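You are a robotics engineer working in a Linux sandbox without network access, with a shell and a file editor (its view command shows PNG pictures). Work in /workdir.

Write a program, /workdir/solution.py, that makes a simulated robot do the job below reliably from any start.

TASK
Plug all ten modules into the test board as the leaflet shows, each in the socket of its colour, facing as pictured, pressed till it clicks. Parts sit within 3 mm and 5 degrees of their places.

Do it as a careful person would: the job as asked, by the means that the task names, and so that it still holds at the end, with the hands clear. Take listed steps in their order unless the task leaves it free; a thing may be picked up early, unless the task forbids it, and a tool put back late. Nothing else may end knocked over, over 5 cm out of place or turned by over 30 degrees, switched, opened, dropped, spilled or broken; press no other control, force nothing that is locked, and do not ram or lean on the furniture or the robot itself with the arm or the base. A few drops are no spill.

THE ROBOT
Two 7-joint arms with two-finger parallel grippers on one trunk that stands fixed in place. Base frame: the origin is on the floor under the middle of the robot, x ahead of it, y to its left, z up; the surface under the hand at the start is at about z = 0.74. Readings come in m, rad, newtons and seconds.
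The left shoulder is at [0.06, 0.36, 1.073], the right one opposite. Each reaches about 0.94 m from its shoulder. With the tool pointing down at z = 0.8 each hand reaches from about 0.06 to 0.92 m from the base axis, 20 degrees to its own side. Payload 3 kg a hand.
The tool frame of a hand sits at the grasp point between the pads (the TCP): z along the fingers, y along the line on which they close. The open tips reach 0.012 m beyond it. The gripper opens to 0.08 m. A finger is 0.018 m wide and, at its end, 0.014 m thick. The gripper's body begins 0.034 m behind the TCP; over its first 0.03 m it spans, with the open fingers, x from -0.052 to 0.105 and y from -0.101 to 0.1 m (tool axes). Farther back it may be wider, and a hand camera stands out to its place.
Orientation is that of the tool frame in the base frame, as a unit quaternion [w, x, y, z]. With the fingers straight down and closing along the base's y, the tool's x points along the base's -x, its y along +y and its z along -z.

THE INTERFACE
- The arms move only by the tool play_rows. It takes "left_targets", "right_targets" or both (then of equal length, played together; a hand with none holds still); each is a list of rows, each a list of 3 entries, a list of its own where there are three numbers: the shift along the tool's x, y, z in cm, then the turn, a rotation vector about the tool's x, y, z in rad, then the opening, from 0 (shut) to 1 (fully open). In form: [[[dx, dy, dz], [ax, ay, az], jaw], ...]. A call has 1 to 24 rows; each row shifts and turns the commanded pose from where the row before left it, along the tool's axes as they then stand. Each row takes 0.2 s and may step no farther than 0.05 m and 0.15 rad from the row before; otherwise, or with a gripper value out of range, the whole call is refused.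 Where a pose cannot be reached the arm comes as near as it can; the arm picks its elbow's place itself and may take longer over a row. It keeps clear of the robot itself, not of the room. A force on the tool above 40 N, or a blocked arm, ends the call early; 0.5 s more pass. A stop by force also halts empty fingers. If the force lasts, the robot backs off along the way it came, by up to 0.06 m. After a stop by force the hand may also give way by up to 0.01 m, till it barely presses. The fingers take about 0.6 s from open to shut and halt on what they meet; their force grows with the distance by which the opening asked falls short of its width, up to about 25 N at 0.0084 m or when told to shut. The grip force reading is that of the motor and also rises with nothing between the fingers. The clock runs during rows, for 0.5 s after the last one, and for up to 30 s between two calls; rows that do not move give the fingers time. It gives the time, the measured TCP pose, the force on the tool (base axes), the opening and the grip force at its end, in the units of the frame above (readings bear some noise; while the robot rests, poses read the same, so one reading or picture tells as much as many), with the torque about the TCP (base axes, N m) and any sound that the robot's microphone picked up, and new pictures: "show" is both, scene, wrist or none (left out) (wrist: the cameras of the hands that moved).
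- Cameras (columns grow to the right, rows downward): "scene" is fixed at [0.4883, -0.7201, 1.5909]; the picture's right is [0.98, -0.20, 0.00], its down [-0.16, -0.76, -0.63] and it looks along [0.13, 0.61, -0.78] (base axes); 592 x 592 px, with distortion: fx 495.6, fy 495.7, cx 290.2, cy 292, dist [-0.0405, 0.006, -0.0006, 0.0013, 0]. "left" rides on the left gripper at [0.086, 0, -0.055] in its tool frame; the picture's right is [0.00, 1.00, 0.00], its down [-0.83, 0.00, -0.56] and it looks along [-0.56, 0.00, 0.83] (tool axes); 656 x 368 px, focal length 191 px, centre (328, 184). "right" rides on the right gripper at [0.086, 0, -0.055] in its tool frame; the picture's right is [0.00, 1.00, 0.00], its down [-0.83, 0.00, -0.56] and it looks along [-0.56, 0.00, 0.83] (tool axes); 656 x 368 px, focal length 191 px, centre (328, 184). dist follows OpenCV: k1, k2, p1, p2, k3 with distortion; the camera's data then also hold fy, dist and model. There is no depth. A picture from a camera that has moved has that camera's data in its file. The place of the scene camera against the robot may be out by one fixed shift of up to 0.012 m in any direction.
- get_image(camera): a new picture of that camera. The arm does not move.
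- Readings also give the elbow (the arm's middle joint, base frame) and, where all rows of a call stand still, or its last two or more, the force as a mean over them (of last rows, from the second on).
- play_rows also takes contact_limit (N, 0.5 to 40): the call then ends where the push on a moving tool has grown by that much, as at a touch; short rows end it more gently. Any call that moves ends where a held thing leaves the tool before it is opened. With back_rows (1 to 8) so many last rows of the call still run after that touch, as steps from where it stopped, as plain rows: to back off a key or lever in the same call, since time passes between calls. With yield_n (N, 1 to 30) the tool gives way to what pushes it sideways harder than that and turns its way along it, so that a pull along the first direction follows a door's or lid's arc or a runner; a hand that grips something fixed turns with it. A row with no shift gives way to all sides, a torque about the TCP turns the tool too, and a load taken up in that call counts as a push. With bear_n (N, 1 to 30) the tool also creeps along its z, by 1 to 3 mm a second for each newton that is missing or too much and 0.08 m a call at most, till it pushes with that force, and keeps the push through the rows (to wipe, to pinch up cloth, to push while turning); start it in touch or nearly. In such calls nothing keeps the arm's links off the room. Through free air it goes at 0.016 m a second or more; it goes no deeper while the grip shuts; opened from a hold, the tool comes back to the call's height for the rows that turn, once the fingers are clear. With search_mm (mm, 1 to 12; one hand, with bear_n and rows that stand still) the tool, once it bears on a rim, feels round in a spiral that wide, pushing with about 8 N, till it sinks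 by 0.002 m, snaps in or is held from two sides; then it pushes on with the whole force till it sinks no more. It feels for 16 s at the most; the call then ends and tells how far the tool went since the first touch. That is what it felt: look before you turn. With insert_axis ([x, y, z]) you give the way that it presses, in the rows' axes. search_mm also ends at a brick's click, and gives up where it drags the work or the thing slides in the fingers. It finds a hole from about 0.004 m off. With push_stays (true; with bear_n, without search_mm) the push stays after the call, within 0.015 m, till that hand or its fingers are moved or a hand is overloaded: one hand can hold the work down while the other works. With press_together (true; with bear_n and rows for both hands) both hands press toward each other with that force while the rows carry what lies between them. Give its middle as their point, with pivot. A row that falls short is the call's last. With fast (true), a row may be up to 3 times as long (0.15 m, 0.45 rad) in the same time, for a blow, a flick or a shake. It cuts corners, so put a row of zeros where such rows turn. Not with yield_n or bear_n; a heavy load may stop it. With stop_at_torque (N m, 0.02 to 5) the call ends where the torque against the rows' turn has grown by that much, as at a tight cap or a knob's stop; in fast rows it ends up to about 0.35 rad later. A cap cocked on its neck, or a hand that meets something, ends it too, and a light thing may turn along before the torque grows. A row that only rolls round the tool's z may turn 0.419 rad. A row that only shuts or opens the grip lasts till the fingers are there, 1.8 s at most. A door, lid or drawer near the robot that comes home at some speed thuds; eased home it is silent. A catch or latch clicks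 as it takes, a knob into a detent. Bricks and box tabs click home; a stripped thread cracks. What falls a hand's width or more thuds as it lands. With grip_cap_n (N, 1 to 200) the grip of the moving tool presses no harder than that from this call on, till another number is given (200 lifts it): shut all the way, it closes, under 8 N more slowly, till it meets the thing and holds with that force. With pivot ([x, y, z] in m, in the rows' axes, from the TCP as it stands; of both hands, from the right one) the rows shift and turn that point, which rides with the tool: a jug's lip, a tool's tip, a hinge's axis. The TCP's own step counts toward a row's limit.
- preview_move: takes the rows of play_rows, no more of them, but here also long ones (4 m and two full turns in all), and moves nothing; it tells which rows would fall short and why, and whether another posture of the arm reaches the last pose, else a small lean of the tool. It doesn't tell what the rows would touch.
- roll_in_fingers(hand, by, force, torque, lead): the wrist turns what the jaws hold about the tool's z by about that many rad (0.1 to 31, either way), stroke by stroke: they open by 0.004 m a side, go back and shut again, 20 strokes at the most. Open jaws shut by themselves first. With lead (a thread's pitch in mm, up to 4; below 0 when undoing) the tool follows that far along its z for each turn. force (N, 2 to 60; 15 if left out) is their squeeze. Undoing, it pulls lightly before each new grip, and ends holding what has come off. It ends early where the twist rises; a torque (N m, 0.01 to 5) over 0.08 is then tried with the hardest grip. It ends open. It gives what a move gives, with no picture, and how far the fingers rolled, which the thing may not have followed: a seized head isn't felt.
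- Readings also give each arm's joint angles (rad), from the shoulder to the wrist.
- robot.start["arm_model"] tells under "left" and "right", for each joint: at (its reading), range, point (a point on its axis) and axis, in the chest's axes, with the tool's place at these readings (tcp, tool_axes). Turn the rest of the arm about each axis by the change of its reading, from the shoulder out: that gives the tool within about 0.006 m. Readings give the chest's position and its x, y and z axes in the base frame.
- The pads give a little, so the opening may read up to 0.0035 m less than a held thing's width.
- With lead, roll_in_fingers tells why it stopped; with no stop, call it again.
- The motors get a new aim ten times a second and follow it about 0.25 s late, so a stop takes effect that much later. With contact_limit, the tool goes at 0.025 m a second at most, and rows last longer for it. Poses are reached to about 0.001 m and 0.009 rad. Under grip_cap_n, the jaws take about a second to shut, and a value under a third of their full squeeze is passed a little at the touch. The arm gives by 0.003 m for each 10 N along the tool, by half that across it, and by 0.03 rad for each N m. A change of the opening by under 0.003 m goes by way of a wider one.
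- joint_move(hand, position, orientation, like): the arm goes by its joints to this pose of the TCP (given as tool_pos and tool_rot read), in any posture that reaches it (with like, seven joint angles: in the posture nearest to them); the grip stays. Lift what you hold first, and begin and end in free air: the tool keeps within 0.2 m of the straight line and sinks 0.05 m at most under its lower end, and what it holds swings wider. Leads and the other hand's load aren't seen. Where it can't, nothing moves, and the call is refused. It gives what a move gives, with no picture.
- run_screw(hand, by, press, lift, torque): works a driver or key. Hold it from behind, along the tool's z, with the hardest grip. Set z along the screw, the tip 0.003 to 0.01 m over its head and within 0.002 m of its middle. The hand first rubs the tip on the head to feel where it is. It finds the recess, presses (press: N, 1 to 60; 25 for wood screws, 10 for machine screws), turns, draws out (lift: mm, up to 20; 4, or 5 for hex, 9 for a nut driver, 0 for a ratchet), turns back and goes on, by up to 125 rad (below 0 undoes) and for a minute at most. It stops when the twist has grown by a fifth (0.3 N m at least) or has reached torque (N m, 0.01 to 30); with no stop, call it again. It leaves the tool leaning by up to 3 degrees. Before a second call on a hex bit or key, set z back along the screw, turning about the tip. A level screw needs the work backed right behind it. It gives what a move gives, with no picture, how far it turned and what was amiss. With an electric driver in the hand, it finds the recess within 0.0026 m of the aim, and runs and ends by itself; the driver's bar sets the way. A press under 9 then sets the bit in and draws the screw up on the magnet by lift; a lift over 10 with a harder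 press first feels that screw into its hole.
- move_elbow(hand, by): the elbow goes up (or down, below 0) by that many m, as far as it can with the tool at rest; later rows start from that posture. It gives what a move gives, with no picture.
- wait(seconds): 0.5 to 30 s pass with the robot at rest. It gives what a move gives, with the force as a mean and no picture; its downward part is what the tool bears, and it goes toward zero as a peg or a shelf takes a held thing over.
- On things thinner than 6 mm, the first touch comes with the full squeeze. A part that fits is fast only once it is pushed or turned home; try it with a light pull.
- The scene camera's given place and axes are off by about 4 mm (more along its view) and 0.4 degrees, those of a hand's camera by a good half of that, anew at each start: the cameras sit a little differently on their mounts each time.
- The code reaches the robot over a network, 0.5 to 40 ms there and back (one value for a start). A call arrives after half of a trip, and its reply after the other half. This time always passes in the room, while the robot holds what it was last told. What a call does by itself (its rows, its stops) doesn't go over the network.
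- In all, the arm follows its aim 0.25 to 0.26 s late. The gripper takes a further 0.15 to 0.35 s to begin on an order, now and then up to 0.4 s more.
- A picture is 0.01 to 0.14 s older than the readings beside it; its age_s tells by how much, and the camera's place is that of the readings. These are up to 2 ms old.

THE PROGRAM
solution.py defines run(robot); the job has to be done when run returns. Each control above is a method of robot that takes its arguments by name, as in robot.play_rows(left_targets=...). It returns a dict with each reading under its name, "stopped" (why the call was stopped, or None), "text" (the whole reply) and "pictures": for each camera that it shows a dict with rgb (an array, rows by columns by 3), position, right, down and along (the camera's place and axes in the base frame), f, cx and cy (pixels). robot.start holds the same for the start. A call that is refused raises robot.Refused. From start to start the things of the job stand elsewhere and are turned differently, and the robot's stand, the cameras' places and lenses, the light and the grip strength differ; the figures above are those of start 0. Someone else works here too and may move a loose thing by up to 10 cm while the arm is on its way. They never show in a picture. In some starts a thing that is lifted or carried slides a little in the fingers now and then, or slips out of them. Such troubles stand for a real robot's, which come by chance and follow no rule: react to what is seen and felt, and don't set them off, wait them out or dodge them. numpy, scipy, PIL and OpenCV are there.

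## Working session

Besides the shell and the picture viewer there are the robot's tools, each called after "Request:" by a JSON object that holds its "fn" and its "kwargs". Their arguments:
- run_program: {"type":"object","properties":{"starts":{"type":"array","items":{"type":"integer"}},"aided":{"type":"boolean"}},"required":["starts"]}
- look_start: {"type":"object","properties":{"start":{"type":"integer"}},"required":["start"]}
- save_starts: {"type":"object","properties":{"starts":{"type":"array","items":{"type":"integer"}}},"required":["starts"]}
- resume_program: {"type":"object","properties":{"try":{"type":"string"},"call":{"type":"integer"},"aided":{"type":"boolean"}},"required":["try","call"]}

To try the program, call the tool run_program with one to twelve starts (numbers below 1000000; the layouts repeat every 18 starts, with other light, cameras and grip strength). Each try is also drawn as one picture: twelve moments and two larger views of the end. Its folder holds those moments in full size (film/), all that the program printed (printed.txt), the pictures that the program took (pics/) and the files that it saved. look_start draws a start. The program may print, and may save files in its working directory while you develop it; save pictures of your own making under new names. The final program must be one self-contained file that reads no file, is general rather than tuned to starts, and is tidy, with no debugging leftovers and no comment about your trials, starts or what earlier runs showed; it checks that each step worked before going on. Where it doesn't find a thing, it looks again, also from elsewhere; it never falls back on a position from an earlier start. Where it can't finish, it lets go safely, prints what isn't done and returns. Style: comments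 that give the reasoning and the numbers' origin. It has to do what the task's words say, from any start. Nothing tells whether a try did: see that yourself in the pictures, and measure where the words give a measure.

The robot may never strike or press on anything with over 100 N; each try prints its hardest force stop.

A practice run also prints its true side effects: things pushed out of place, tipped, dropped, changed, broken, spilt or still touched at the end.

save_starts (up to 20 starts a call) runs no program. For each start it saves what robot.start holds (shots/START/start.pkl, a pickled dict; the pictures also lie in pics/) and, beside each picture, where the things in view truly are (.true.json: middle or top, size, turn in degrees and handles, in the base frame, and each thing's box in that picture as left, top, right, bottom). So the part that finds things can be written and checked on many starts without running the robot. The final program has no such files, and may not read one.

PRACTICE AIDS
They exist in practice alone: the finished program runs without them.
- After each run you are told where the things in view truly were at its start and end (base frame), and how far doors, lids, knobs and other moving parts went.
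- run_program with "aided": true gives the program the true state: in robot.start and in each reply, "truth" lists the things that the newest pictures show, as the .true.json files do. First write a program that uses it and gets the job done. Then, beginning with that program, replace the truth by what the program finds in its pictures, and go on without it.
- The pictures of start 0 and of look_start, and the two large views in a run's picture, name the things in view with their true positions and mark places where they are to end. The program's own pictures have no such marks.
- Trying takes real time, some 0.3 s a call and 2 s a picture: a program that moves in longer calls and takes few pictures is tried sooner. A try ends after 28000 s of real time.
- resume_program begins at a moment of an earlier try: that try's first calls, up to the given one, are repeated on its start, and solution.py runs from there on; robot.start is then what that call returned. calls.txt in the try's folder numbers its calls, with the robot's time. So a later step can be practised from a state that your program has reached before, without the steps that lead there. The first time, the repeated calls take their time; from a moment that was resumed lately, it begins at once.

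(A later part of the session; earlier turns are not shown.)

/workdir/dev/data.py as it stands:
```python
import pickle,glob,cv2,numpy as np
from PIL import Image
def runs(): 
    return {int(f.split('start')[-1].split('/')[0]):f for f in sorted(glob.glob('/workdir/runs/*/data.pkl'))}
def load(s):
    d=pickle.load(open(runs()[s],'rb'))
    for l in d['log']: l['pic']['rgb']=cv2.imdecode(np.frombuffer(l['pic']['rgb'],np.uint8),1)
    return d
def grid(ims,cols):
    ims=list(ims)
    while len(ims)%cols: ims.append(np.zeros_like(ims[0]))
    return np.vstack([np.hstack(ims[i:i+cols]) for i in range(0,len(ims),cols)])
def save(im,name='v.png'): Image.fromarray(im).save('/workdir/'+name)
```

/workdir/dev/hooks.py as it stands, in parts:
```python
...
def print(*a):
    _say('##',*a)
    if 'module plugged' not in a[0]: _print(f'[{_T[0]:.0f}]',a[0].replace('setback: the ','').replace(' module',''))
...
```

Request:
{"fn": "run_program", "kwargs": {"starts": [254,258,260,266,269], "aided": true}}

```text
start 254: the program ran to its end; ended at 1719 s after 917 calls; force stops 0; side effects: none; picture: runs/021_start254/film.png
truly, at the start (base frame, m): blue speed module middle [0.43, 0.139, 0.746], turned -7.0 degrees; blue speed module middle [0.522, 0.098, 0.758], turned 175.0 degrees; blue speed module middle [0.82, -0.046, 0.758], turned -146.0 degrees; teal flight module middle [0.791, 0.033, 0.754], turned -174.0 degrees; beige satellite module middle [0.726, -0.286, 0.757], turned 52.0 degrees; white radio module middle [0.502, -0.037, 0.758], turned 87.0 degrees; purple video module middle [0.672, -0.106, 0.758], turned 69.0 degrees; black filter module middle [0.697, -0.205, 0.764], turned 45.0 degrees; yellow power plug middle [0.748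, -0.416, 0.746], turned -8.0 degrees; module holder middle [0.672, -0.292, 0.748], turned -95.0 degrees; speed module holder middle [0.518, 0.252, 0.748], turned -93.0 degrees; leaflet middle [0.97, 0.016, 0.873], turned -90.0 degrees
truly, at the end (base frame, m): blue speed module middle [0.703, 0.05, 0.775], turned -90.0 degrees; blue speed module middle [0.703, -0.03, 0.775], turned -89.0 degrees; blue speed module middle [0.703, 0.09, 0.775], turned -90.0 degrees; blue speed module middle [0.703, -0.07, 0.775], turned -90.0 degrees; teal flight module middle [0.638, 0.01, 0.771], turned -90.0 degrees; beige satellite module middle [0.657, 0.078, 0.768], turned -90.0 degrees; white radio module middle [0.614, 0.078, 0.775], turned -90.0 degrees; purple video module middle [0.657, -0.058, 0.769], turned -90.0 degrees; black filter module middle [0.703, 0.01, 0.775], turned -90.0 degrees; yellow power plug middle [0.613, -0.058, 0.775], turned -90.0 degrees; module holder middle [0.672, -0.292, 0.748], turned -95.0 degrees; speed module holder middle [0.518, 0.252, 0.748], turned -93.0 degrees
[360] blue is not where it was
[496] blue is not where it was
DROP
[620] blue has left the fingers
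DROP
[713] blue has left the fingers
[1055] blue is not where it was
DROP
[1211] teal has left the fingers
DROP
[1474] white has left the fingers
DROP
[1528] white has left the fingers
[1712] all tens are plugged
end t=1719 calls 917 pics 170 real 1491 cpu 194 rss 452

start 258: the program ran to its end; ended at 2019 s after 1084 calls; force stops 0; side effects: none; picture: runs/021_start258/film.png
truly, at the start (base frame, m): blue speed module middle [0.704, 0.397, 0.758], turned 177.0 degrees; blue speed module middle [0.513, -0.066, 0.758], turned 82.0 degrees; blue speed module middle [0.807, -0.004, 0.758], turned -114.0 degrees; blue speed module middle [0.547, 0.286, 0.764], turned -121.0 degrees; teal flight module middle [0.662, -0.199, 0.76], turned -103.0 degrees; beige satellite module middle [0.641, -0.058, 0.757], turned 71.0 degrees; white radio module middle [0.459, 0.133, 0.758], turned 39.0 degrees; purple video module middle [0.729, -0.059, 0.758], turned -141.0 degrees; black filter module middle [0.811, -0.052, 0.758], turned 89.0 degrees; yellow power plug middle [0.53, 0.006, 0.758], turned 110.0 degrees; module holder middle [0.615, -0.239, 0.748], turned -86.0 degrees; speed module holder middle [0.555, 0.291, 0.748], turned -92.0 degrees
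truly, at the end (base frame, m): blue speed module middle [0.703, 0.02, 0.775], turned -91.0 degrees; blue speed module middle [0.703, 0.1, 0.775], turned -90.0 degrees; blue speed module middle [0.703, -0.02, 0.775], turned -91.0 degrees; blue speed module middle [0.703, 0.14, 0.775], turned -90.0 degrees; teal flight module middle [0.638, 0.06, 0.772], turned -90.0 degrees; beige satellite module middle [0.657, 0.128, 0.768], turned -90.0 degrees; white radio module middle [0.614, 0.128, 0.775], turned -90.0 degrees; purple video module middle [0.657, -0.008, 0.769], turned -90.0 degrees; black filter module middle [0.703, 0.06, 0.775], turned -90.0 degrees; yellow power plug middle [0.614, -0.008, 0.775], turned -90.0 degrees; speed module holder middle [0.555, 0.291, 0.748], turned -92.0 degrees; module holder middle [0.615, -0.239, 0.748], turned -86.0 degrees
DROP
[670] blue has left the fingers
DROP
[837] blue has left the fingers
[899] blue is not where it was
DROP
[1419] purple has left the fingers
DROP
[1573] yellow has left the fingers
[1706] yellow did not go in
[2013] all tens are plugged
end t=2019 calls 1084 pics 182 real 1729 cpu 201 rss 490

start 260: the program ran to its end; ended at 1831 s after 941 calls; force stops 0; side effects: none; picture: runs/021_start260/film.png
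truly, at the start (base frame, m): blue speed module middle [0.657, 0.344, 0.764], turned 178.0 degrees; blue speed module middle [0.8, 0.381, 0.758], turned -2.0 degrees; blue speed module middle [0.48, 0.261, 0.758], turned -161.0 degrees; blue speed module middle [0.795, 0.101, 0.758], turned 54.0 degrees; teal flight module middle [0.677, -0.215, 0.76], turned -15.0 degrees; beige satellite module middle [0.678, 0.172, 0.756], turned 136.0 degrees; white radio module middle [0.752, -0.281, 0.764], turned 141.0 degrees; purple video module middle [0.513, -0.019, 0.752], turned 162.0 degrees; black filter module middle [0.533, -0.197, 0.764], turned 30.0 degrees; yellow power plug middle [0.738, -0.114, 0.764], turned 54.0 degrees; module holder middle [0.645, -0.214, 0.748], turned -79.0 degrees; speed module holder middle [0.639, 0.322, 0.748], turned -95.0 degrees; leaflet middle [0.979, 0.006, 0.873], turned -91.0 degrees
truly, at the end (base frame, m): blue speed module middle [0.703, 0.14, 0.775], turned -90.0 degrees; blue speed module middle [0.703, -0.02, 0.775], turned -90.0 degrees; blue speed module middle [0.703, 0.1, 0.775], turned -90.0 degrees; blue speed module middle [0.703, 0.02, 0.775], turned -90.0 degrees; teal flight module middle [0.638, 0.06, 0.771], turned -90.0 degrees; beige satellite module middle [0.657, 0.128, 0.768], turned -90.0 degrees; white radio module middle [0.614, 0.128, 0.775], turned -90.0 degrees; purple video module middle [0.657, -0.008, 0.769], turned -90.0 degrees; black filter module middle [0.703, 0.06, 0.775], turned -88.0 degrees; yellow power plug middle [0.614, -0.008, 0.775], turned -90.0 degrees; speed module holder middle [0.639, 0.322, 0.748], turned -95.0 degrees; module holder middle [0.645, -0.214, 0.748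], turned -79.0 degrees
DROP
[477] blue has left the fingers
DROP
[570] blue has left the fingers
DROP
[851] blue has left the fingers
DROP
[953] blue has left the fingers
[1253] blue is not where it was
[1820] all tens are plugged
end t=1831 calls 941 pics 172 real 1576 cpu 212 rss 476

start 266: the program ran to its end; ended at 2414 s after 1313 calls; force stops 0; side effects: none; picture: runs/021_start266/film.png
truly, at the start (base frame, m): blue speed module middle [0.831, 0.178, 0.758], turned 55.0 degrees; blue speed module middle [0.607, 0.396, 0.764], turned 159.0 degrees; blue speed module middle [0.872, 0.276, 0.758], turned -113.0 degrees; blue speed module middle [0.576, -0.061, 0.758], turned 135.0 degrees; teal flight module middle [0.791, -0.381, 0.754], turned -163.0 degrees; beige satellite module middle [0.81, -0.029, 0.751], turned 136.0 degrees; white radio module middle [0.853, -0.383, 0.758], turned 4.0 degrees; purple video module middle [0.725, -0.434, 0.752], turned 102.0 degrees; black filter module middle [0.646, -0.231, 0.764], turned 30.0 degrees; yellow power plug middle [0.85, -0.105, 0.758], turned 112.0 degrees; speed module holder middle [0.645, 0.281, 0.748], turned -119.0 degrees; module holder middle [0.693, -0.244, 0.748], turned -83.0 degrees
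truly, at the end (base frame, m): blue speed module middle [0.753, 0.05, 0.775], turned -90.0 degrees; blue speed module middle [0.753, 0.09, 0.775], turned -90.0 degrees; blue speed module middle [0.753, -0.03, 0.775], turned -90.0 degrees; blue speed module middle [0.753, -0.07, 0.775], turned -90.0 degrees; teal flight module middle [0.688, 0.01, 0.771], turned -89.0 degrees; beige satellite module middle [0.707, 0.078, 0.768], turned -90.0 degrees; white radio module middle [0.664, 0.078, 0.775], turned -89.0 degrees; purple video module middle [0.707, -0.058, 0.769], turned -90.0 degrees; black filter module middle [0.753, 0.01, 0.775], turned -91.0 degrees; yellow power plug middle [0.663, -0.059, 0.775], turned -89.0 degrees; speed module holder middle [0.645, 0.281, 0.748], turned -119.0 degrees; module holder middle [0.693, -0.244, 0.748], turned -83.0 degrees
DROP
[486] blue has left the fingers
[699] blue hangs too low in the fingers
DROP
[766] blue has left the fingers
[1066] blue has left the fingers
DROP
[1528] black has left the fingers
[1567] black is not where it was
[1755] teal has left the fingers
[1832] teal has left the fingers
DROP
[1993] purple has left the fingers
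[2402] all tens are plugged
end t=2414 calls 1313 pics 228 real 2026 cpu 268 rss 478

start 269: the program ran to its end; ended at 1569 s after 841 calls; force stops 0; side effects: none; picture: runs/021_start269/film.png
truly, at the start (base frame, m): blue speed module middle [0.584, 0.488, 0.758], turned -19.0 degrees; blue speed module middle [0.773, 0.089, 0.758], turned -139.0 degrees; blue speed module middle [0.715, 0.408, 0.764], turned 136.0 degrees; blue speed module middle [0.554, 0.232, 0.758], turned 150.0 degrees; teal flight module middle [0.66, -0.173, 0.76], turned -64.0 degrees; beige satellite module middle [0.648, -0.385, 0.751], turned -54.0 degrees; white radio module middle [0.603, -0.051, 0.764], turned 0.0 degrees; purple video module middle [0.875, -0.245, 0.752], turned 123.0 degrees; black filter module middle [0.751, -0.177, 0.764], turned 50.0 degrees; yellow power plug middle [0.439, -0.045, 0.758], turned 135.0 degrees; module holder middle [0.628, -0.193, 0.748], turned -88.0 degrees; speed module holder middle [0.693, 0.322, 0.748], turned -89.0 degrees; leaflet middle [0.962, 0.045, 0.873], turned -93.0 degrees
truly, at the end (base frame, m): blue speed module middle [0.703, -0.02, 0.775], turned -90.0 degrees; blue speed module middle [0.702, 0.14, 0.775], turned -90.0 degrees; blue speed module middle [0.703, 0.02, 0.775], turned -90.0 degrees; blue speed module middle [0.703, 0.1, 0.775], turned -90.0 degrees; teal flight module middle [0.638, 0.06, 0.771], turned -89.0 degrees; beige satellite module middle [0.657, 0.128, 0.768], turned -90.0 degrees; white radio module middle [0.614, 0.128, 0.775], turned -90.0 degrees; purple video module middle [0.657, -0.008, 0.769], turned -90.0 degrees; black filter module middle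 [0.703, 0.06, 0.775], turned -91.0 degrees; yellow power plug middle [0.613, -0.008, 0.775], turned -90.0 degrees; speed module holder middle [0.693, 0.322, 0.748], turned -89.0 degrees; module holder middle [0.628, -0.193, 0.748], turned -88.0 degrees
DROP
[605] black has left the fingers
DROP
[893] teal has left the fingers
[1048] teal has left the fingers
DROP
[1221] purple has left the fingers
DROP
[1445] yellow has left the fingers
[1563] all tens are plugged
end t=1569 calls 841 pics 160 real 1402 cpu 184 rss 413
```

```bash
cd /workdir; for s in 254 258 260 266 269; do grep " sits " runs/021_start$s/log.txt | sed 's/.*sits //; s/(\[.*\]) //; s/TRUE //' | tr '\n' ';' | cut -c1-620; echo; done; grep -H "confirms False" runs/02[01]*/log.txt | cut -c6-150; grep -c PINCH runs/02[01]*/log.txt | tr '\n' ' '; grep -H "CONTACT\|REFUSED\|ELBOW" runs/02[01]*/log.txt | cut -c6-150 | awk 'NR%6==1' | head
```

```text
0.29 blue 0.39 d[-0.2, 0.4, -0.7] yaw-0 tilt0/0;0.26 blue 0.39 d[-0.2, 0.4, -0.7] yaw-1 tilt0/0;0.34 blue 0.38 d[-0.2, 0.4, -0.7] yaw-0 tilt0/0;0.23 blue 0.44 d[-0.2, 0.4, -0.7] yaw-0 tilt0/0;0.32 black 0.38 d[-0.2, 0.4, -0.7] yaw-0 tilt0/0;0.21 teal 0.43 d[0.5, 0.4, -0.7] yaw-0 tilt0/0;0.26 beige 0.36 d[0.2, 0.4, -0.7] yaw-0 tilt0/0;0.09 purple 0.49 d[0.1, 0.4, -0.7] yaw-0 tilt0/0;0.18 white 0.47 d[0.5, 0.4, -0.2] yaw-0 tilt0/0;0.66 yellow 0.44 d[1.5, 0.4, -0.7] yaw-0 tilt0/3;0.39 yellow 0.49 d[1.5, 0.4, -0.7] yaw-0 tilt0/3;

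0.35 blue 0.53 d[-0.5, 0.1, -0.7] yaw-0 tilt0/0;0.26 blue 0.45 d[-0.5, 0.1, -0.7] yaw1 tilt0/2;0.37 blue 0.53 d[-0.5, 0.1, -0.7] yaw-0 tilt0/0;0.29 blue 0.52 d[-0.6, 0.1, -0.7] yaw1 tilt0/0;0.26 black 0.56 d[-0.5, 0.1, -0.7] yaw-0 tilt0/0;0.49 teal 0.63 d[0.2, 0.2, -1.7] yaw-0 tilt0/2;0.19 beige 0.59 d[-0.1, 0.1, -0.7] yaw-0 tilt0/1;0.21 purple 0.7 d[-0.3, 0.1, -0.7] yaw-0 tilt0/1;0.12 white 0.65 d[0.2, 0.2, -0.2] yaw-0 tilt0/0;0.51 yellow 0.61 d[0.1, 0.2, -0.7] yaw-0 tilt0/2;

0.31 blue 0.48 d[-0.7, -0.8, -0.7] yaw-0 tilt0/0;0.4 blue 0.46 d[-0.6, -0.8, -0.7] yaw-0 tilt0/0;0.29 blue 0.46 d[-0.6, -0.8, -0.7] yaw-0 tilt0/0;0.41 blue 0.44 d[-0.6, -0.8, -0.7] yaw-0 tilt0/0;0.31 black 0.43 d[-0.6, -0.8, -0.7] yaw-2 tilt0/0;0.13 teal 0.57 d[0.1, -0.7, -0.7] yaw-0 tilt0/0;0.22 beige 0.51 d[-0.2, -0.7, -0.7] yaw-0 tilt0/0;0.24 purple 0.6 d[-0.4, -0.7, -0.7] yaw-0 tilt0/0;0.14 white 0.54 d[0.1, -0.7, -0.2] yaw-0 tilt0/1;0.47 yellow 0.42 d[0.0, -0.7, -0.7] yaw-0 tilt0/1;

0.33 blue 0.47 d[-0.5, -0.0, -0.7] yaw-0 tilt0/0;0.35 blue 0.49 d[-0.4, -0.0, -0.7] yaw-0 tilt0/0;0.37 blue 0.5 d[-0.5, -0.0, -0.7] yaw-0 tilt0/0;inf blue 0.33 d[-0.5, -0.0, -0.7] yaw-0 tilt0/0;0.3 blue 0.51 d[-0.5, -0.0, -0.7] yaw-0 tilt0/0;0.27 black 0.44 d[-0.5, -0.0, -0.7] yaw1 tilt0/0;0.27 teal 0.51 d[0.2, -0.0, -0.7] yaw-1 tilt0/1;0.21 beige 0.46 d[-0.0, -0.0, -0.7] yaw-0 tilt0/0;0.24 purple 0.59 d[-0.2, -0.0, -0.7] yaw-0 tilt0/0;0.39 white 0.54 d[0.3, -0.0, -0.2] yaw-1 tilt0/0;0.88 yellow 0.5 d[1.2, 1.0, -0.7] yaw-1 tilt0/4;0.73 yellow 0.63 d[1.2, 1.0, -0.7] yaw-1 tilt0/4;

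0.38 blue 0.45 d[-0.6, -0.5, -0.7] yaw-0 tilt0/0;0.43 blue 0.46 d[0.4, -0.5, -0.7] yaw-0 tilt0/2;0.39 blue 0.37 d[-0.6, -0.5, -0.7] yaw-0 tilt0/1;0.21 blue 0.4 d[-0.6, -0.5, -0.7] yaw-0 tilt0/0;0.48 black 0.5 d[-0.6, -0.5, -0.7] yaw1 tilt0/1;0.2 teal 0.54 d[0.1, -0.5, -0.7] yaw-1 tilt0/0;0.25 beige 0.48 d[-0.2, -0.5, -0.7] yaw-0 tilt0/1;0.17 purple 0.63 d[-0.3, -0.5, -0.7] yaw-0 tilt0/0;0.11 white 0.55 d[0.1, -0.5, -0.2] yaw-0 tilt0/1;0.47 yellow 0.54 d[1.1, -0.5, -0.7] yaw-0 tilt0/2;

020_start236/log.txt:[2042.2] confirms False beige off [0.7] [-0.2] 0.56 TRUE d[0.6, -0.9, 0.4] yaw-0 tilt179/180
020_start237/log.txt:[ 948.3] confirms False black off [1.6] [2.7] 0.31 TRUE d[-65.1, 41.9, -13.4] yaw154 tilt91/0
020_start237/log.txt:[1623.4] confirms False black off [2.0] [-3.0] 0.09 TRUE d[20.5, -94.6, -0.9] yaw171 tilt91/91
020_start249/log.txt:[ 960.0] confirms False blue off [1.1] [-2.9] 0.17 TRUE d[16.9, 18.4, 12.0] yaw178 tilt0/90
020_start249/log.txt:[1930.0] confirms False black off [0.3] [-0.1] 0.62 TRUE d[-0.4, -0.8, 0.4] yaw31 tilt93/94
021_start254/log.txt:[ 360.4] confirms False blue off [0.1] [2.9] 0.34 TRUE d[0.3, 1.1, 0.8] yaw0 tilt88/90
021_start254/log.txt:[ 496.4] confirms False blue off [0.2] [2.8] 0.3 TRUE d[0.3, 1.3, 0.8] yaw-0 tilt88/90
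021_start254/log.txt:[1054.8] confirms False blue off [3.6] [1.3] 0.53 TRUE d[1.2, 0.4, 0.0] yaw1 tilt0/0
021_start258/log.txt:[ 898.6] confirms False blue off [1.8] [2.2] 0.31 TRUE d[-0.5, 0.6, 0.4] yaw0 tilt87/90
021_start260/log.txt:[1252.7] confirms False blue off [1.9] [-1.4] 0.12 TRUE d[8.3, 5.0, 12.0] yaw143 tilt0/90
021_start266/log.txt:[1566.8] confirms False black off [1.2] [0.7] 0.33 TRUE d[0.5, 0.4, 0.1] yaw92 tilt95/94
runs/020_start234/log.txt:1 runs/020_start236/log.txt:0 runs/020_start237/log.txt:2 runs/020_start246/log.txt:0 runs/020_start247/log.txt:0 runs/020_start249/log.txt:1 runs/021_start254/log.txt:0 runs/021_start258/log.txt:0 runs/021_start260/log.txt:0 runs/021_start266/log.txt:3 runs/021_start269/log.txt:0 020_start249/log.txt:[1991.3] ELBOW left [0.3318, 0.503, 1.1845] [-0.733, 1.103, 1.15, 2.288, 0.218, 0.611, 1.117]
```

```bash
cd /workdir/dev; cat > tleaf.py <<'EOF'
import glob,json,pickle,numpy as np,cv2
from PIL import Image
from data import grid,save
ims=[]
for s in range(18):
    d=pickle.load(open(f'/workdir/shots/{s}/start.pkl','rb')); 
    tj=[json.load(open(f)) for f in glob.glob(f'/workdir/shots/{s}/pics/*.true.json')]
    L=[t for j in tj for t in (j['things'] if isinstance(j,dict) else j) if t['name']=='leaflet']
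    if not L: print(s,'no leaflet truth'); t=dict(centre=[0.98,0,0.873],yaw=-90)
    else: t=L[0]
    c=np.array(t.get('centre',t.get('middle'))); a=np.radians(t.get('yaw',t.get('turn',-90))); x=np.array([np.cos(a),np.sin(a),0]); y=np.array([-np.sin(a),np.cos(a),0]); up=0.5*y+0.866*np.array([0,0,1])
    u,v=np.meshgrid(np.linspace(-.23,.23,330),np.linspace(.17,-.17,240)); P=c-0.02*y+u[...,None]*x+v[...,None]*up
    p=d['pictures']['scene']; q=(P-p['position'])@np.array([p['right'],p['down'],p['along']]).T; uv=np.float32(q[...,:2]/q[...,2:]*p['f']+[p['cx'],p['cy']])
    ims.append(cv2.remap(np.ascontiguousarray(p['rgb']),uv,None,cv2.INTER_CUBIC))
save(grid(ims,5))
EOF
python tleaf.py
```

```text
0 no leaflet truth
1 no leaflet truth
2 no leaflet truth
3 no leaflet truth
4 no leaflet truth
5 no leaflet truth
8 no leaflet truth
9 no leaflet truth
10 no leaflet truth
12 no leaflet truth
13 no leaflet truth
14 no leaflet truth
15 no leaflet truth
16 no leaflet truth
```

```bash
cd /workdir && ls && wc -l src/* && cat mk.sh && ls runs | tail -30 && ls dev
```

```text
__pycache__
dev
m0.png
m1.png
mk.sh
pics
runs
shots
solution.py
src
start0
tab.py
v.png
v1.png
v2.png
v3.png
  144 src/a_geometry.py
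  109 src/b_models.py
  532 src/c_vision.py
  217 src/d_hand.py
  432 src/e_plan.py
  389 src/f_job.py
 1823 total
#!/bin/sh
# mk.sh: final program; mk.sh dev [extra]: with logging hooks
cd /workdir
if [ "$1" = dev ]; then cat src/*.py dev/hooks.py $2 > solution.py; else cat src/*.py > solution.py; fi
python -m py_compile solution.py && wc -l solution.py
015_start180
016_start192
017_start3
018_start199
018_start200
018_start202
018_start203
018_start205
018_start207
018_start208
018_start209
019_start211
019_start212
019_start213
019_start215
019_start218
019_start220
019_start222
019_start224
020_start234
020_start236
020_start237
020_start246
020_start247
020_start249
021_start254
021_start258
021_start260
021_start266
021_start269
L
am.py
am2.py
ba.py
brd.py
cache
col.pkl
collect_main.py
colours.py
colstat.py
data.py
dbg1.py
dbg2.py
dbg3.py
ed.py
em.py
env.py
faces.py
fing.py
fit.py
fitboard.py
fitmods.py
fitunder.py
geo.py
gripfail.py
handmask.py
he11.npy
hooks.py
jl.py
lab.pkl
label.py
lay.py
laypic.py
leaf.py
lib0.py
m11.pkl
models.py
mods.py
mon.sh
mont.py
off.py
orb.py
orth.py
ortho.py
paintfit.py
perhand.py
pock.py
purp.py
pushes.py
show.py
showmod.py
showodds.py
tbench.py
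tblk.py
tblk2.py
tchain.py
tconf.py
tdrop.py
tdrop2.py
tdrop3.py
tfix.py
tfk.py
tfk2.py
tleaf.py
tmap.py
tmem.py
tmem2.py
tmod.py
tones.py
tpinch.py
tpl.py
tplan.py
truefit.py
tsp2.py
tsp3.py
tspots.py
x_drop.py
x_flip.py
x_prov.py
x_stress.py
yel.py
```

View /workdir/v.png

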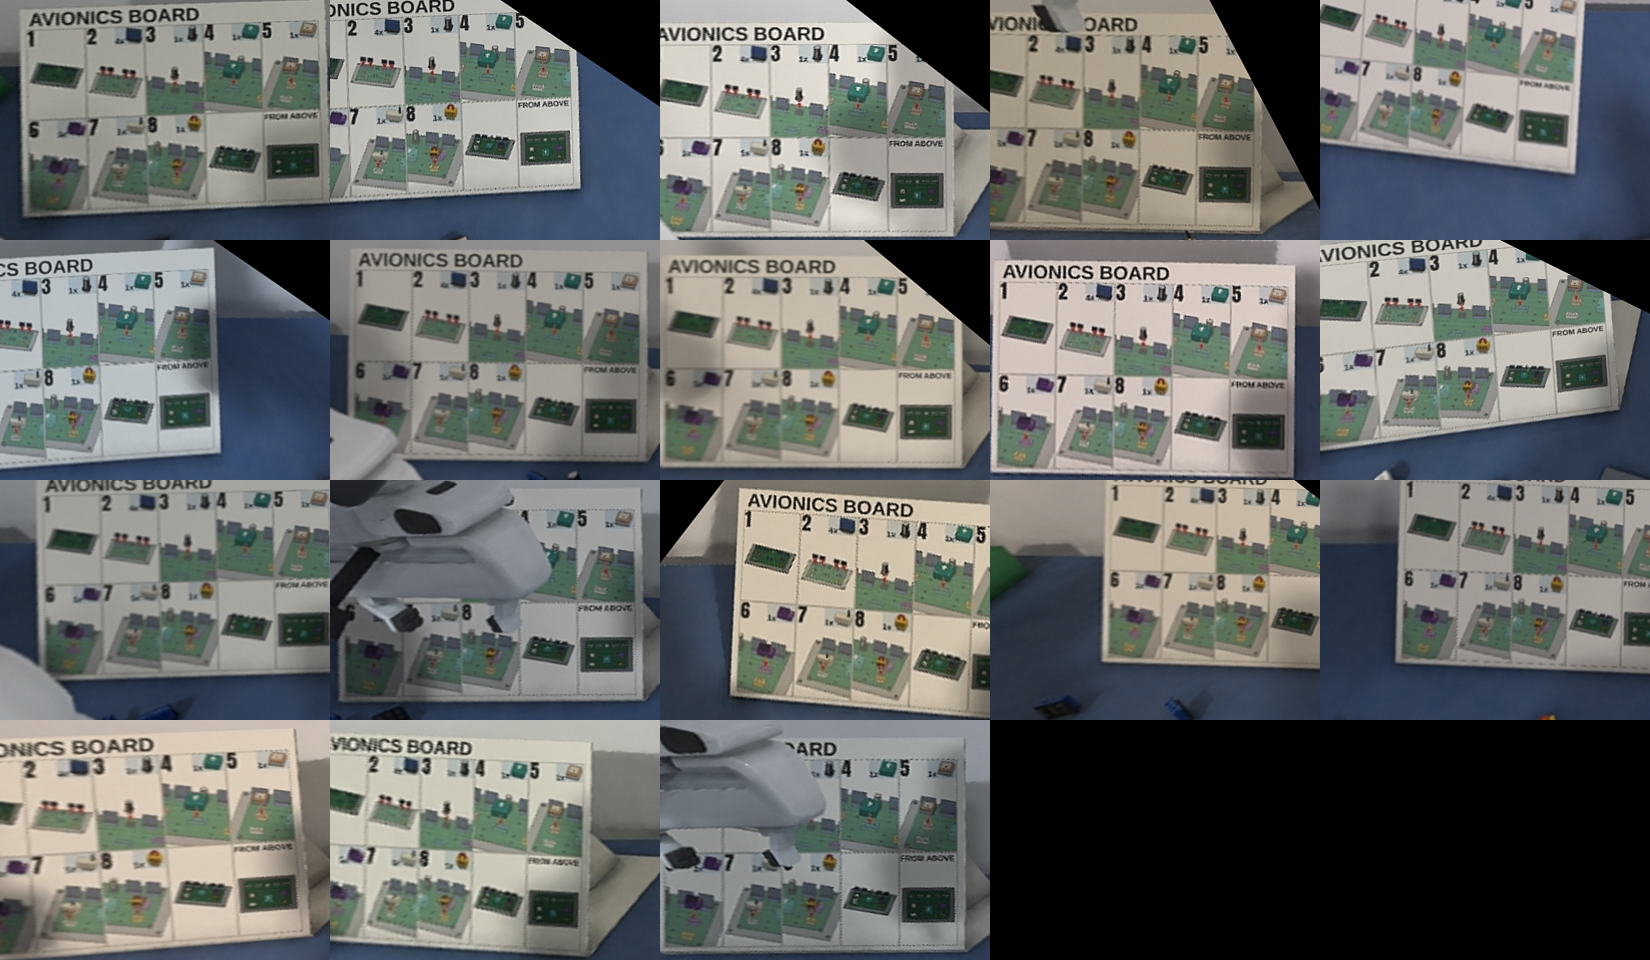

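```bash
cd /workdir && cat src/a_geometry.py src/b_models.py
```

```text
import collections
import contextlib
import functools
import itertools

import cv2
import numpy as np
from scipy import ndimage
from scipy.spatial import ConvexHull
from scipy.spatial.transform import Rotation

MM = 1e-3
DEG = np.pi / 180
X, Y, Z = np.eye(3)
TABLE = 0.740  # height of the mat, as felt with the finger tips


# ------------------------------------------------------------------ geometry

def turn(vector):
    """Rotation matrix (or matrices) of a rotation vector."""
    return Rotation.from_rotvec(vector).as_matrix()


def turn_vector(matrix):
    return Rotation.from_matrix(matrix).as_rotvec()


def unit(v):
    return v / np.maximum(np.linalg.norm(v, axis=-1, keepdims=True), 1e-12)


def pose(position=(0, 0, 0), rotation=np.eye(3)):
    """A 4 x 4 pose; broadcasts over leading axes."""
    position, rotation = np.asarray(position, float), np.asarray(rotation)
    T = np.zeros(np.broadcast_shapes(position.shape[:-1], rotation.shape[:-2]) + (4, 4))
    T[..., :3, :3], T[..., :3, 3], T[..., 3, 3] = rotation, position, 1
    return T


def inverse(T):
    return np.linalg.inv(T)


def carry(T, points):
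    """The points (n x 3) moved by the pose or poses T."""
    return points @ np.swapaxes(T[..., :3, :3], -1, -2) + T[..., None, :3, 3]


def spread(n):
    """n directions spread evenly over the sphere (Fibonacci spiral)."""
    z = 1 - (2 * np.arange(n) + 1) / n
    a = np.arange(n) * np.pi * (3 - 5 ** 0.5)
    return np.stack([np.sqrt(1 - z * z) * np.cos(a), np.sqrt(1 - z * z) * np.sin(a), z], 1)


class Solid:
    """A convex piece of one paint, given by its corners in mm."""

    def __init__(self, paint, corners):
        self.paint = paint
        hull = ConvexHull(np.asarray(corners, float) * MM)
        self.corners = hull.points[hull.vertices]
        self.triangles, self.facing = hull.points[hull.simplices], hull.equations[:, :3]
        _, first = np.unique(np.round(self.facing, 4) + 0.0, axis=0, return_index=True)
        self.planes = hull.equations[first]
        self.edges = [(*np.delete(self.triangles[i], k, 0), self.facing[i], self.facing[j])
                      for i, around in enumerate(hull.neighbors) for k, j in enumerate(around)
                      if i < j and self.facing[i] @ self.facing[j] < 0.9999]


def box(paint, xs, ys, zs, bevel=0.0):
    """A box; a single number for a side means that length, centred on zero."""
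    spans = np.array([(-s / 2, s / 2) if np.isscalar(s) else s for s in (xs, ys, zs)], float)
    middle, half = spans.mean(1), np.ptp(spans, axis=1) / 2
    return Solid(paint, [middle + np.array(sign) * (half - bevel * (1 - axis))
                         for sign in itertools.product((-1, 1), repeat=3) for axis in np.eye(3)])


def prism(paint, outline, zs):
    return Solid(paint, [(x, y, z) for x, y in outline for z in zs])


def disc(paint, x, y, radius, zs, sides=12):
    a = (np.arange(sides) + 0.5) * 2 * np.pi / sides
    return prism(paint, zip(x + radius * np.cos(a), y + radius * np.sin(a)), zs)


def trapezoid(paint, front, back, depth, zs, x=0.0, y=0.0):
    return prism(paint, [(x + s * w / 2, y + d / 2) for s in (-1, 1)
                         for w, d in ((front, -depth), (back, depth))], zs)


class Shape:
    """Solids that move together, with points sampled along their edges."""

    def __init__(self, solids, step=1.0 * MM):
        self.solids = solids
        self.corners = np.vstack([s.corners for s in solids])
        self.planes = np.vstack([s.planes for s in solids]).astype(np.float32)
        self.first = np.cumsum([0] + [len(s.planes) for s in solids[:-1]])
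        rows = []
        for k, solid in enumerate(solids):
            for a, b, left, right in solid.edges:
                length = np.linalg.norm(b - a)
                n = int(length / step + 0.7)
                rows += [(*(a + (b - a) * (i + 0.5) / n), *(b - a) / length, *left, *right, k)
                         for i in range(n)]
        rows = np.array(rows)
        # An edge buried in, or running on flush into, a solid of the same paint shows nothing.
        paints = np.array([s.paint for s in solids])
        owner = rows[:, 12].astype(int)
        twins = (paints[owner, None] == paints) & (owner[:, None] != np.arange(len(solids)))
        rows = rows[~(twins & (self.gaps(rows[:, :3]) < 0.01 * MM)).any(1)]
        self.points, self.tangents, self.left, self.right = np.split(rows[:, :12], 4, axis=1)
        self.owner = rows[:, 12].astype(int)
        self.sharp = (self.left * self.right).sum(1) < 0.45

    def gaps(self, points):
        """About how far each point lies outside each solid (below zero: inside)."""
        heights = points.astype(np.float32) @ self.planes[:, :3].T + self.planes[:, 3]
        return np.maximum.reduceat(heights, self.first, axis=-1)

    def entries(self, starts, rays, shrink=0.0):
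        """Where, in ray lengths, each ray enters each solid; infinite where it misses."""
        heights = starts.astype(np.float32) @ self.planes[:, :3].T + (self.planes[:, 3] + shrink)
        slopes = rays.astype(np.float32) @ self.planes[:, :3].T
        slopes[slopes == 0] = 1e-12
        t = -heights / slopes
        enter = np.maximum.reduceat(np.where(slopes < 0, t, 0), self.first, axis=-1)
        leave = np.minimum.reduceat(np.where(slopes > 0, t, np.inf), self.first, axis=-1)
        return np.where(enter < leave, enter, np.inf)

    def hides(self, points, eye):
        """Whether the shape stands between each point and the eye."""
        return self.entries(points, eye - points, 0.02 * MM).min(-1) < 1

    def outline(self, eye):
        """Indices of the edge points that show from the eye: rims and sharp creases."""
        sight = eye - self.points
        left, right = (sight * self.left).sum(1) > 0, (sight * self.right).sum(1) > 0
        index = np.nonzero((left != right) | (left & self.sharp))[0]
        return index[~self.hides(self.points[index], eye)]


# -------------------------------------------------------------------- models
# Sizes are in mm, measured by fitting edges to hand camera pictures. A module's frame lies in
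# the middle of its pin's foot, and when it is plugged its axes are the board's: x to the
# right, y away from the robot. Pins and sockets are trapezoids with the wide side in front.

def wire_loop():
    """The red loop on the power plug: five bends of a wire 4 mm thick."""
    bends = [(25, 0)] + [(29.6, a) for a in np.radians([0, 45, 90, 135, 180])] + [(25, np.pi)]
    u = np.radians(np.arange(22.5, 360, 45))
    radius = 4.5 + 2 * np.cos(u)
    rings = [np.stack([radius * np.cos(a), 2 * np.sin(u), z + radius * np.sin(a)], 1)
             for z, a in bends]
    return [Solid("red", np.vstack(pair)) for pair in zip(rings, rings[1:])]


class Kind:
    """A kind of module: its looks, the part that can be gripped and its sockets."""

    def __init__(self, name, pin, body, sockets, housing, solids):
        self.name, self.pin, self.sockets, self.housing = name, pin, sockets, housing
        self.shape = Shape([trapezoid("pin", *pin, (0, 9))] + solids)
        self.hull = self.shape.corners[ConvexHull(self.shape.corners).vertices]
        self.paints = sorted({solid.paint for solid in self.shape.solids})
        width, depth, bottom, top = body
        self.body = np.array([[-width / 2, -depth / 2, bottom], [width / 2, depth / 2, top]]) * MM
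        self.middle = self.body.mean(0)


# In the leaflet's order. The features stand where the leaflet has them.
KINDS = [
    Kind("blue", (22, 18, 5), (30, 12, 9, 36), [(-80, 42), (-40, 42), (40, 42), (80, 42)],
         (27.7, 12.3),
         [box("black", 30, 12, (9, 11)), box("black", 30, (1, 2.6), (11, 36)),
          box("blue", 28, (-6, 1), (13, 35))]
         + [box("black", (x - 2.8, x + 2.8), (2.6, 5), (z - 3.5, z + 3.5))
            for x in (-9, 0, 9) for z in (19, 29)]),
    Kind("black", (9, 6, 6), (13.2, 13.2, 12, 36), [(0, 42)], (15.4, 13.6),
         [box("black", 16, 14, (9, 12)), disc("black", 0, 0, 6.6, (12, 35.5)),
          disc("white", 0, 0, 5.2, (35.5, 36)), box("stripe", 3.6, (-6.7, -6), (14, 34))]),
    Kind("teal", (27, 23.5, 8), (36, 36, 9, 28), [(0, -22.3)], (33.7, 14.1),
         [box("teal", 36, 36, (9, 28), 1.5), box("white", 6.3, (-6.4, 1.6), (28, 28.2)),
          prism("white", [(-8, 1.6), (8, 1.6), (0, 12)], (28, 28.2))]
         + [disc("black", x, y, 1.8, (28, 28.2), 8) for x in (-13.2, 13.2) for y in (-13.2, 13.2)]),
    Kind("beige", (14, 10, 7), (26, 26, 9, 22), [(-68, -3.6)], (19.9, 13.3),
         [box("metal", 26, 26, (9, 16)), box("beige", 24, 24, (16, 22), 0.7),
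          box("white", 17, 17, (22, 22.1)), disc("metal", 0, -2.6, 1.3, (22.1, 22.5), 8)]),
    Kind("purple", (18, 14.5, 6.8), (32, 22, 9, 24), [(68, -3.7)], (24.4, 13.7),
         [box("purple", 32, 22, (9, 20)), disc("gold", 11.3, 0, 3, (20, 24))]
         + [box("purple", (-16, 6), (y - 0.8, y + 0.8), (20, 24)) for y in np.linspace(-10, 10, 7)]),
    Kind("white", (17, 13.5, 4.8), (28, 14, 9, 24), [(-68, -46.3)], (24, 11),
         [box("white", 28, 14, (9, 24), 1), disc("gold", 9.5, 0, 2.4, (24, 26.5), 6),
          disc("black", 9.5, 0, 1.5, (26.5, 37), 8)]),
    Kind("yellow", (14.5, 11, 8), (21, 12, 9, 25), [(68, -46.3)], (21.2, 14.6),
         [box("yellow", 21, 12, (9, 25), 1)] + wire_loop()),
]

SEAT, RIM = 16.3 * MM, 24.6 * MM  # over the table: a plugged module's foot, a socket's rim


def board_shape():
    solids = [box("steel", 243, 163.4, (0, 5.8)), box("green", 200, 136, (14.4, 16))]
    for kind in KINDS:
        (w, d), (front, back, depth) = kind.housing, kind.pin
        for x, y in kind.sockets:
            solids += [box(kind.name, (x - w / 2, x + w / 2), (y - d / 2, y + d / 2), (16, 24.6)),
                       trapezoid("hole", front + 0.5, back + 0.4, depth + 0.4, (24.6, 24.7), x, y)]
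    return Shape(solids, 2 * MM)


def holder_shape(size, pockets):
    solids = [box("grey", *size, (0, 6))]
    for x, y, w, d in pockets:
        solids += [box(paint, (x - w / 2 + wall, x + w / 2 - wall), (y - d / 2 + wall, y + d / 2 - wall), zs)
                   for paint, wall, zs in (("pocket", 0, (6, 16)), ("hole", 3, (16, 16.1)))]
    return Shape(solids, 2 * MM)


BOARD = board_shape()
HOLDERS = [  # the larger one first, since the smaller one would also fit on it
    holder_shape((180, 250), [(-50, 75, 21.5, 14.5), (45, 95, 13.5, 16.5), (-50, -5, 24.5, 12.5),
                              (45, 5, 15.5, 34.5), (-50, -85, 14.5, 25.5), (45, -85, 22, 15.5)]),
    holder_shape((175, 180), [(-42.5, 45, 29.5, 12.5), (42.5, 45, 12.5, 29.5),
                              (-42.5, -45, 12.5, 29.5), (42.5, -45, 29.5, 12.5)]),
]
# The leaflet leans back by 30 degrees; its frame lies under the middle of its lower edge.
LEAFLET = Shape([Solid("paper", [(x, y, z) for x in (-210, 210)
                                 for y, z in ((0, 0), (0, 5), (150, 265), (193, 0))])], 5 * MM)


# The hand camera in the tool's frame; its axes are the picture's right, down and along.
LENS = pose((0.086, 0, -0.055), turn(-34 * DEG * Y) @ turn(90 * DEG * Z))


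@functools.lru_cache(None)
def hand_shape(inner, outer):
    """The hand with its fingers anywhere between two openings (mm), in the tool's frame."""
    solids = [Solid("hand", [(x, y, z) for y in (-101, 101)
                             for x, z in ((-32, -34), (32, -34), (-52, -42), (-52, -90), (45, -90))]),
              Solid("hand", [(x, y, z) for y in (-25, 25)
                             for x, z in ((30, -40), (70, -46), (99, -51), (106, -64), (30, -100))]),
              disc("hand", 0, 0, 62, (-260, -90), 8)]
    for side in (-1, 1):
        near, far = side * inner / 2, side * (outer / 2 + 14.5)
        solids += [box("hand", 18.4, sorted((near, far)), (-6, 12.3)),
                   Solid("hand", [(s * x, y, z) for s in (-1, 1) for x, y, z in (
                       (9.5, near + side * 9, -4), (9.5, far, -4),
                       (13, near + side * 9, -34), (13, far + side * 18, -34))])]
    return Shape(solids, 3 * MM)
```

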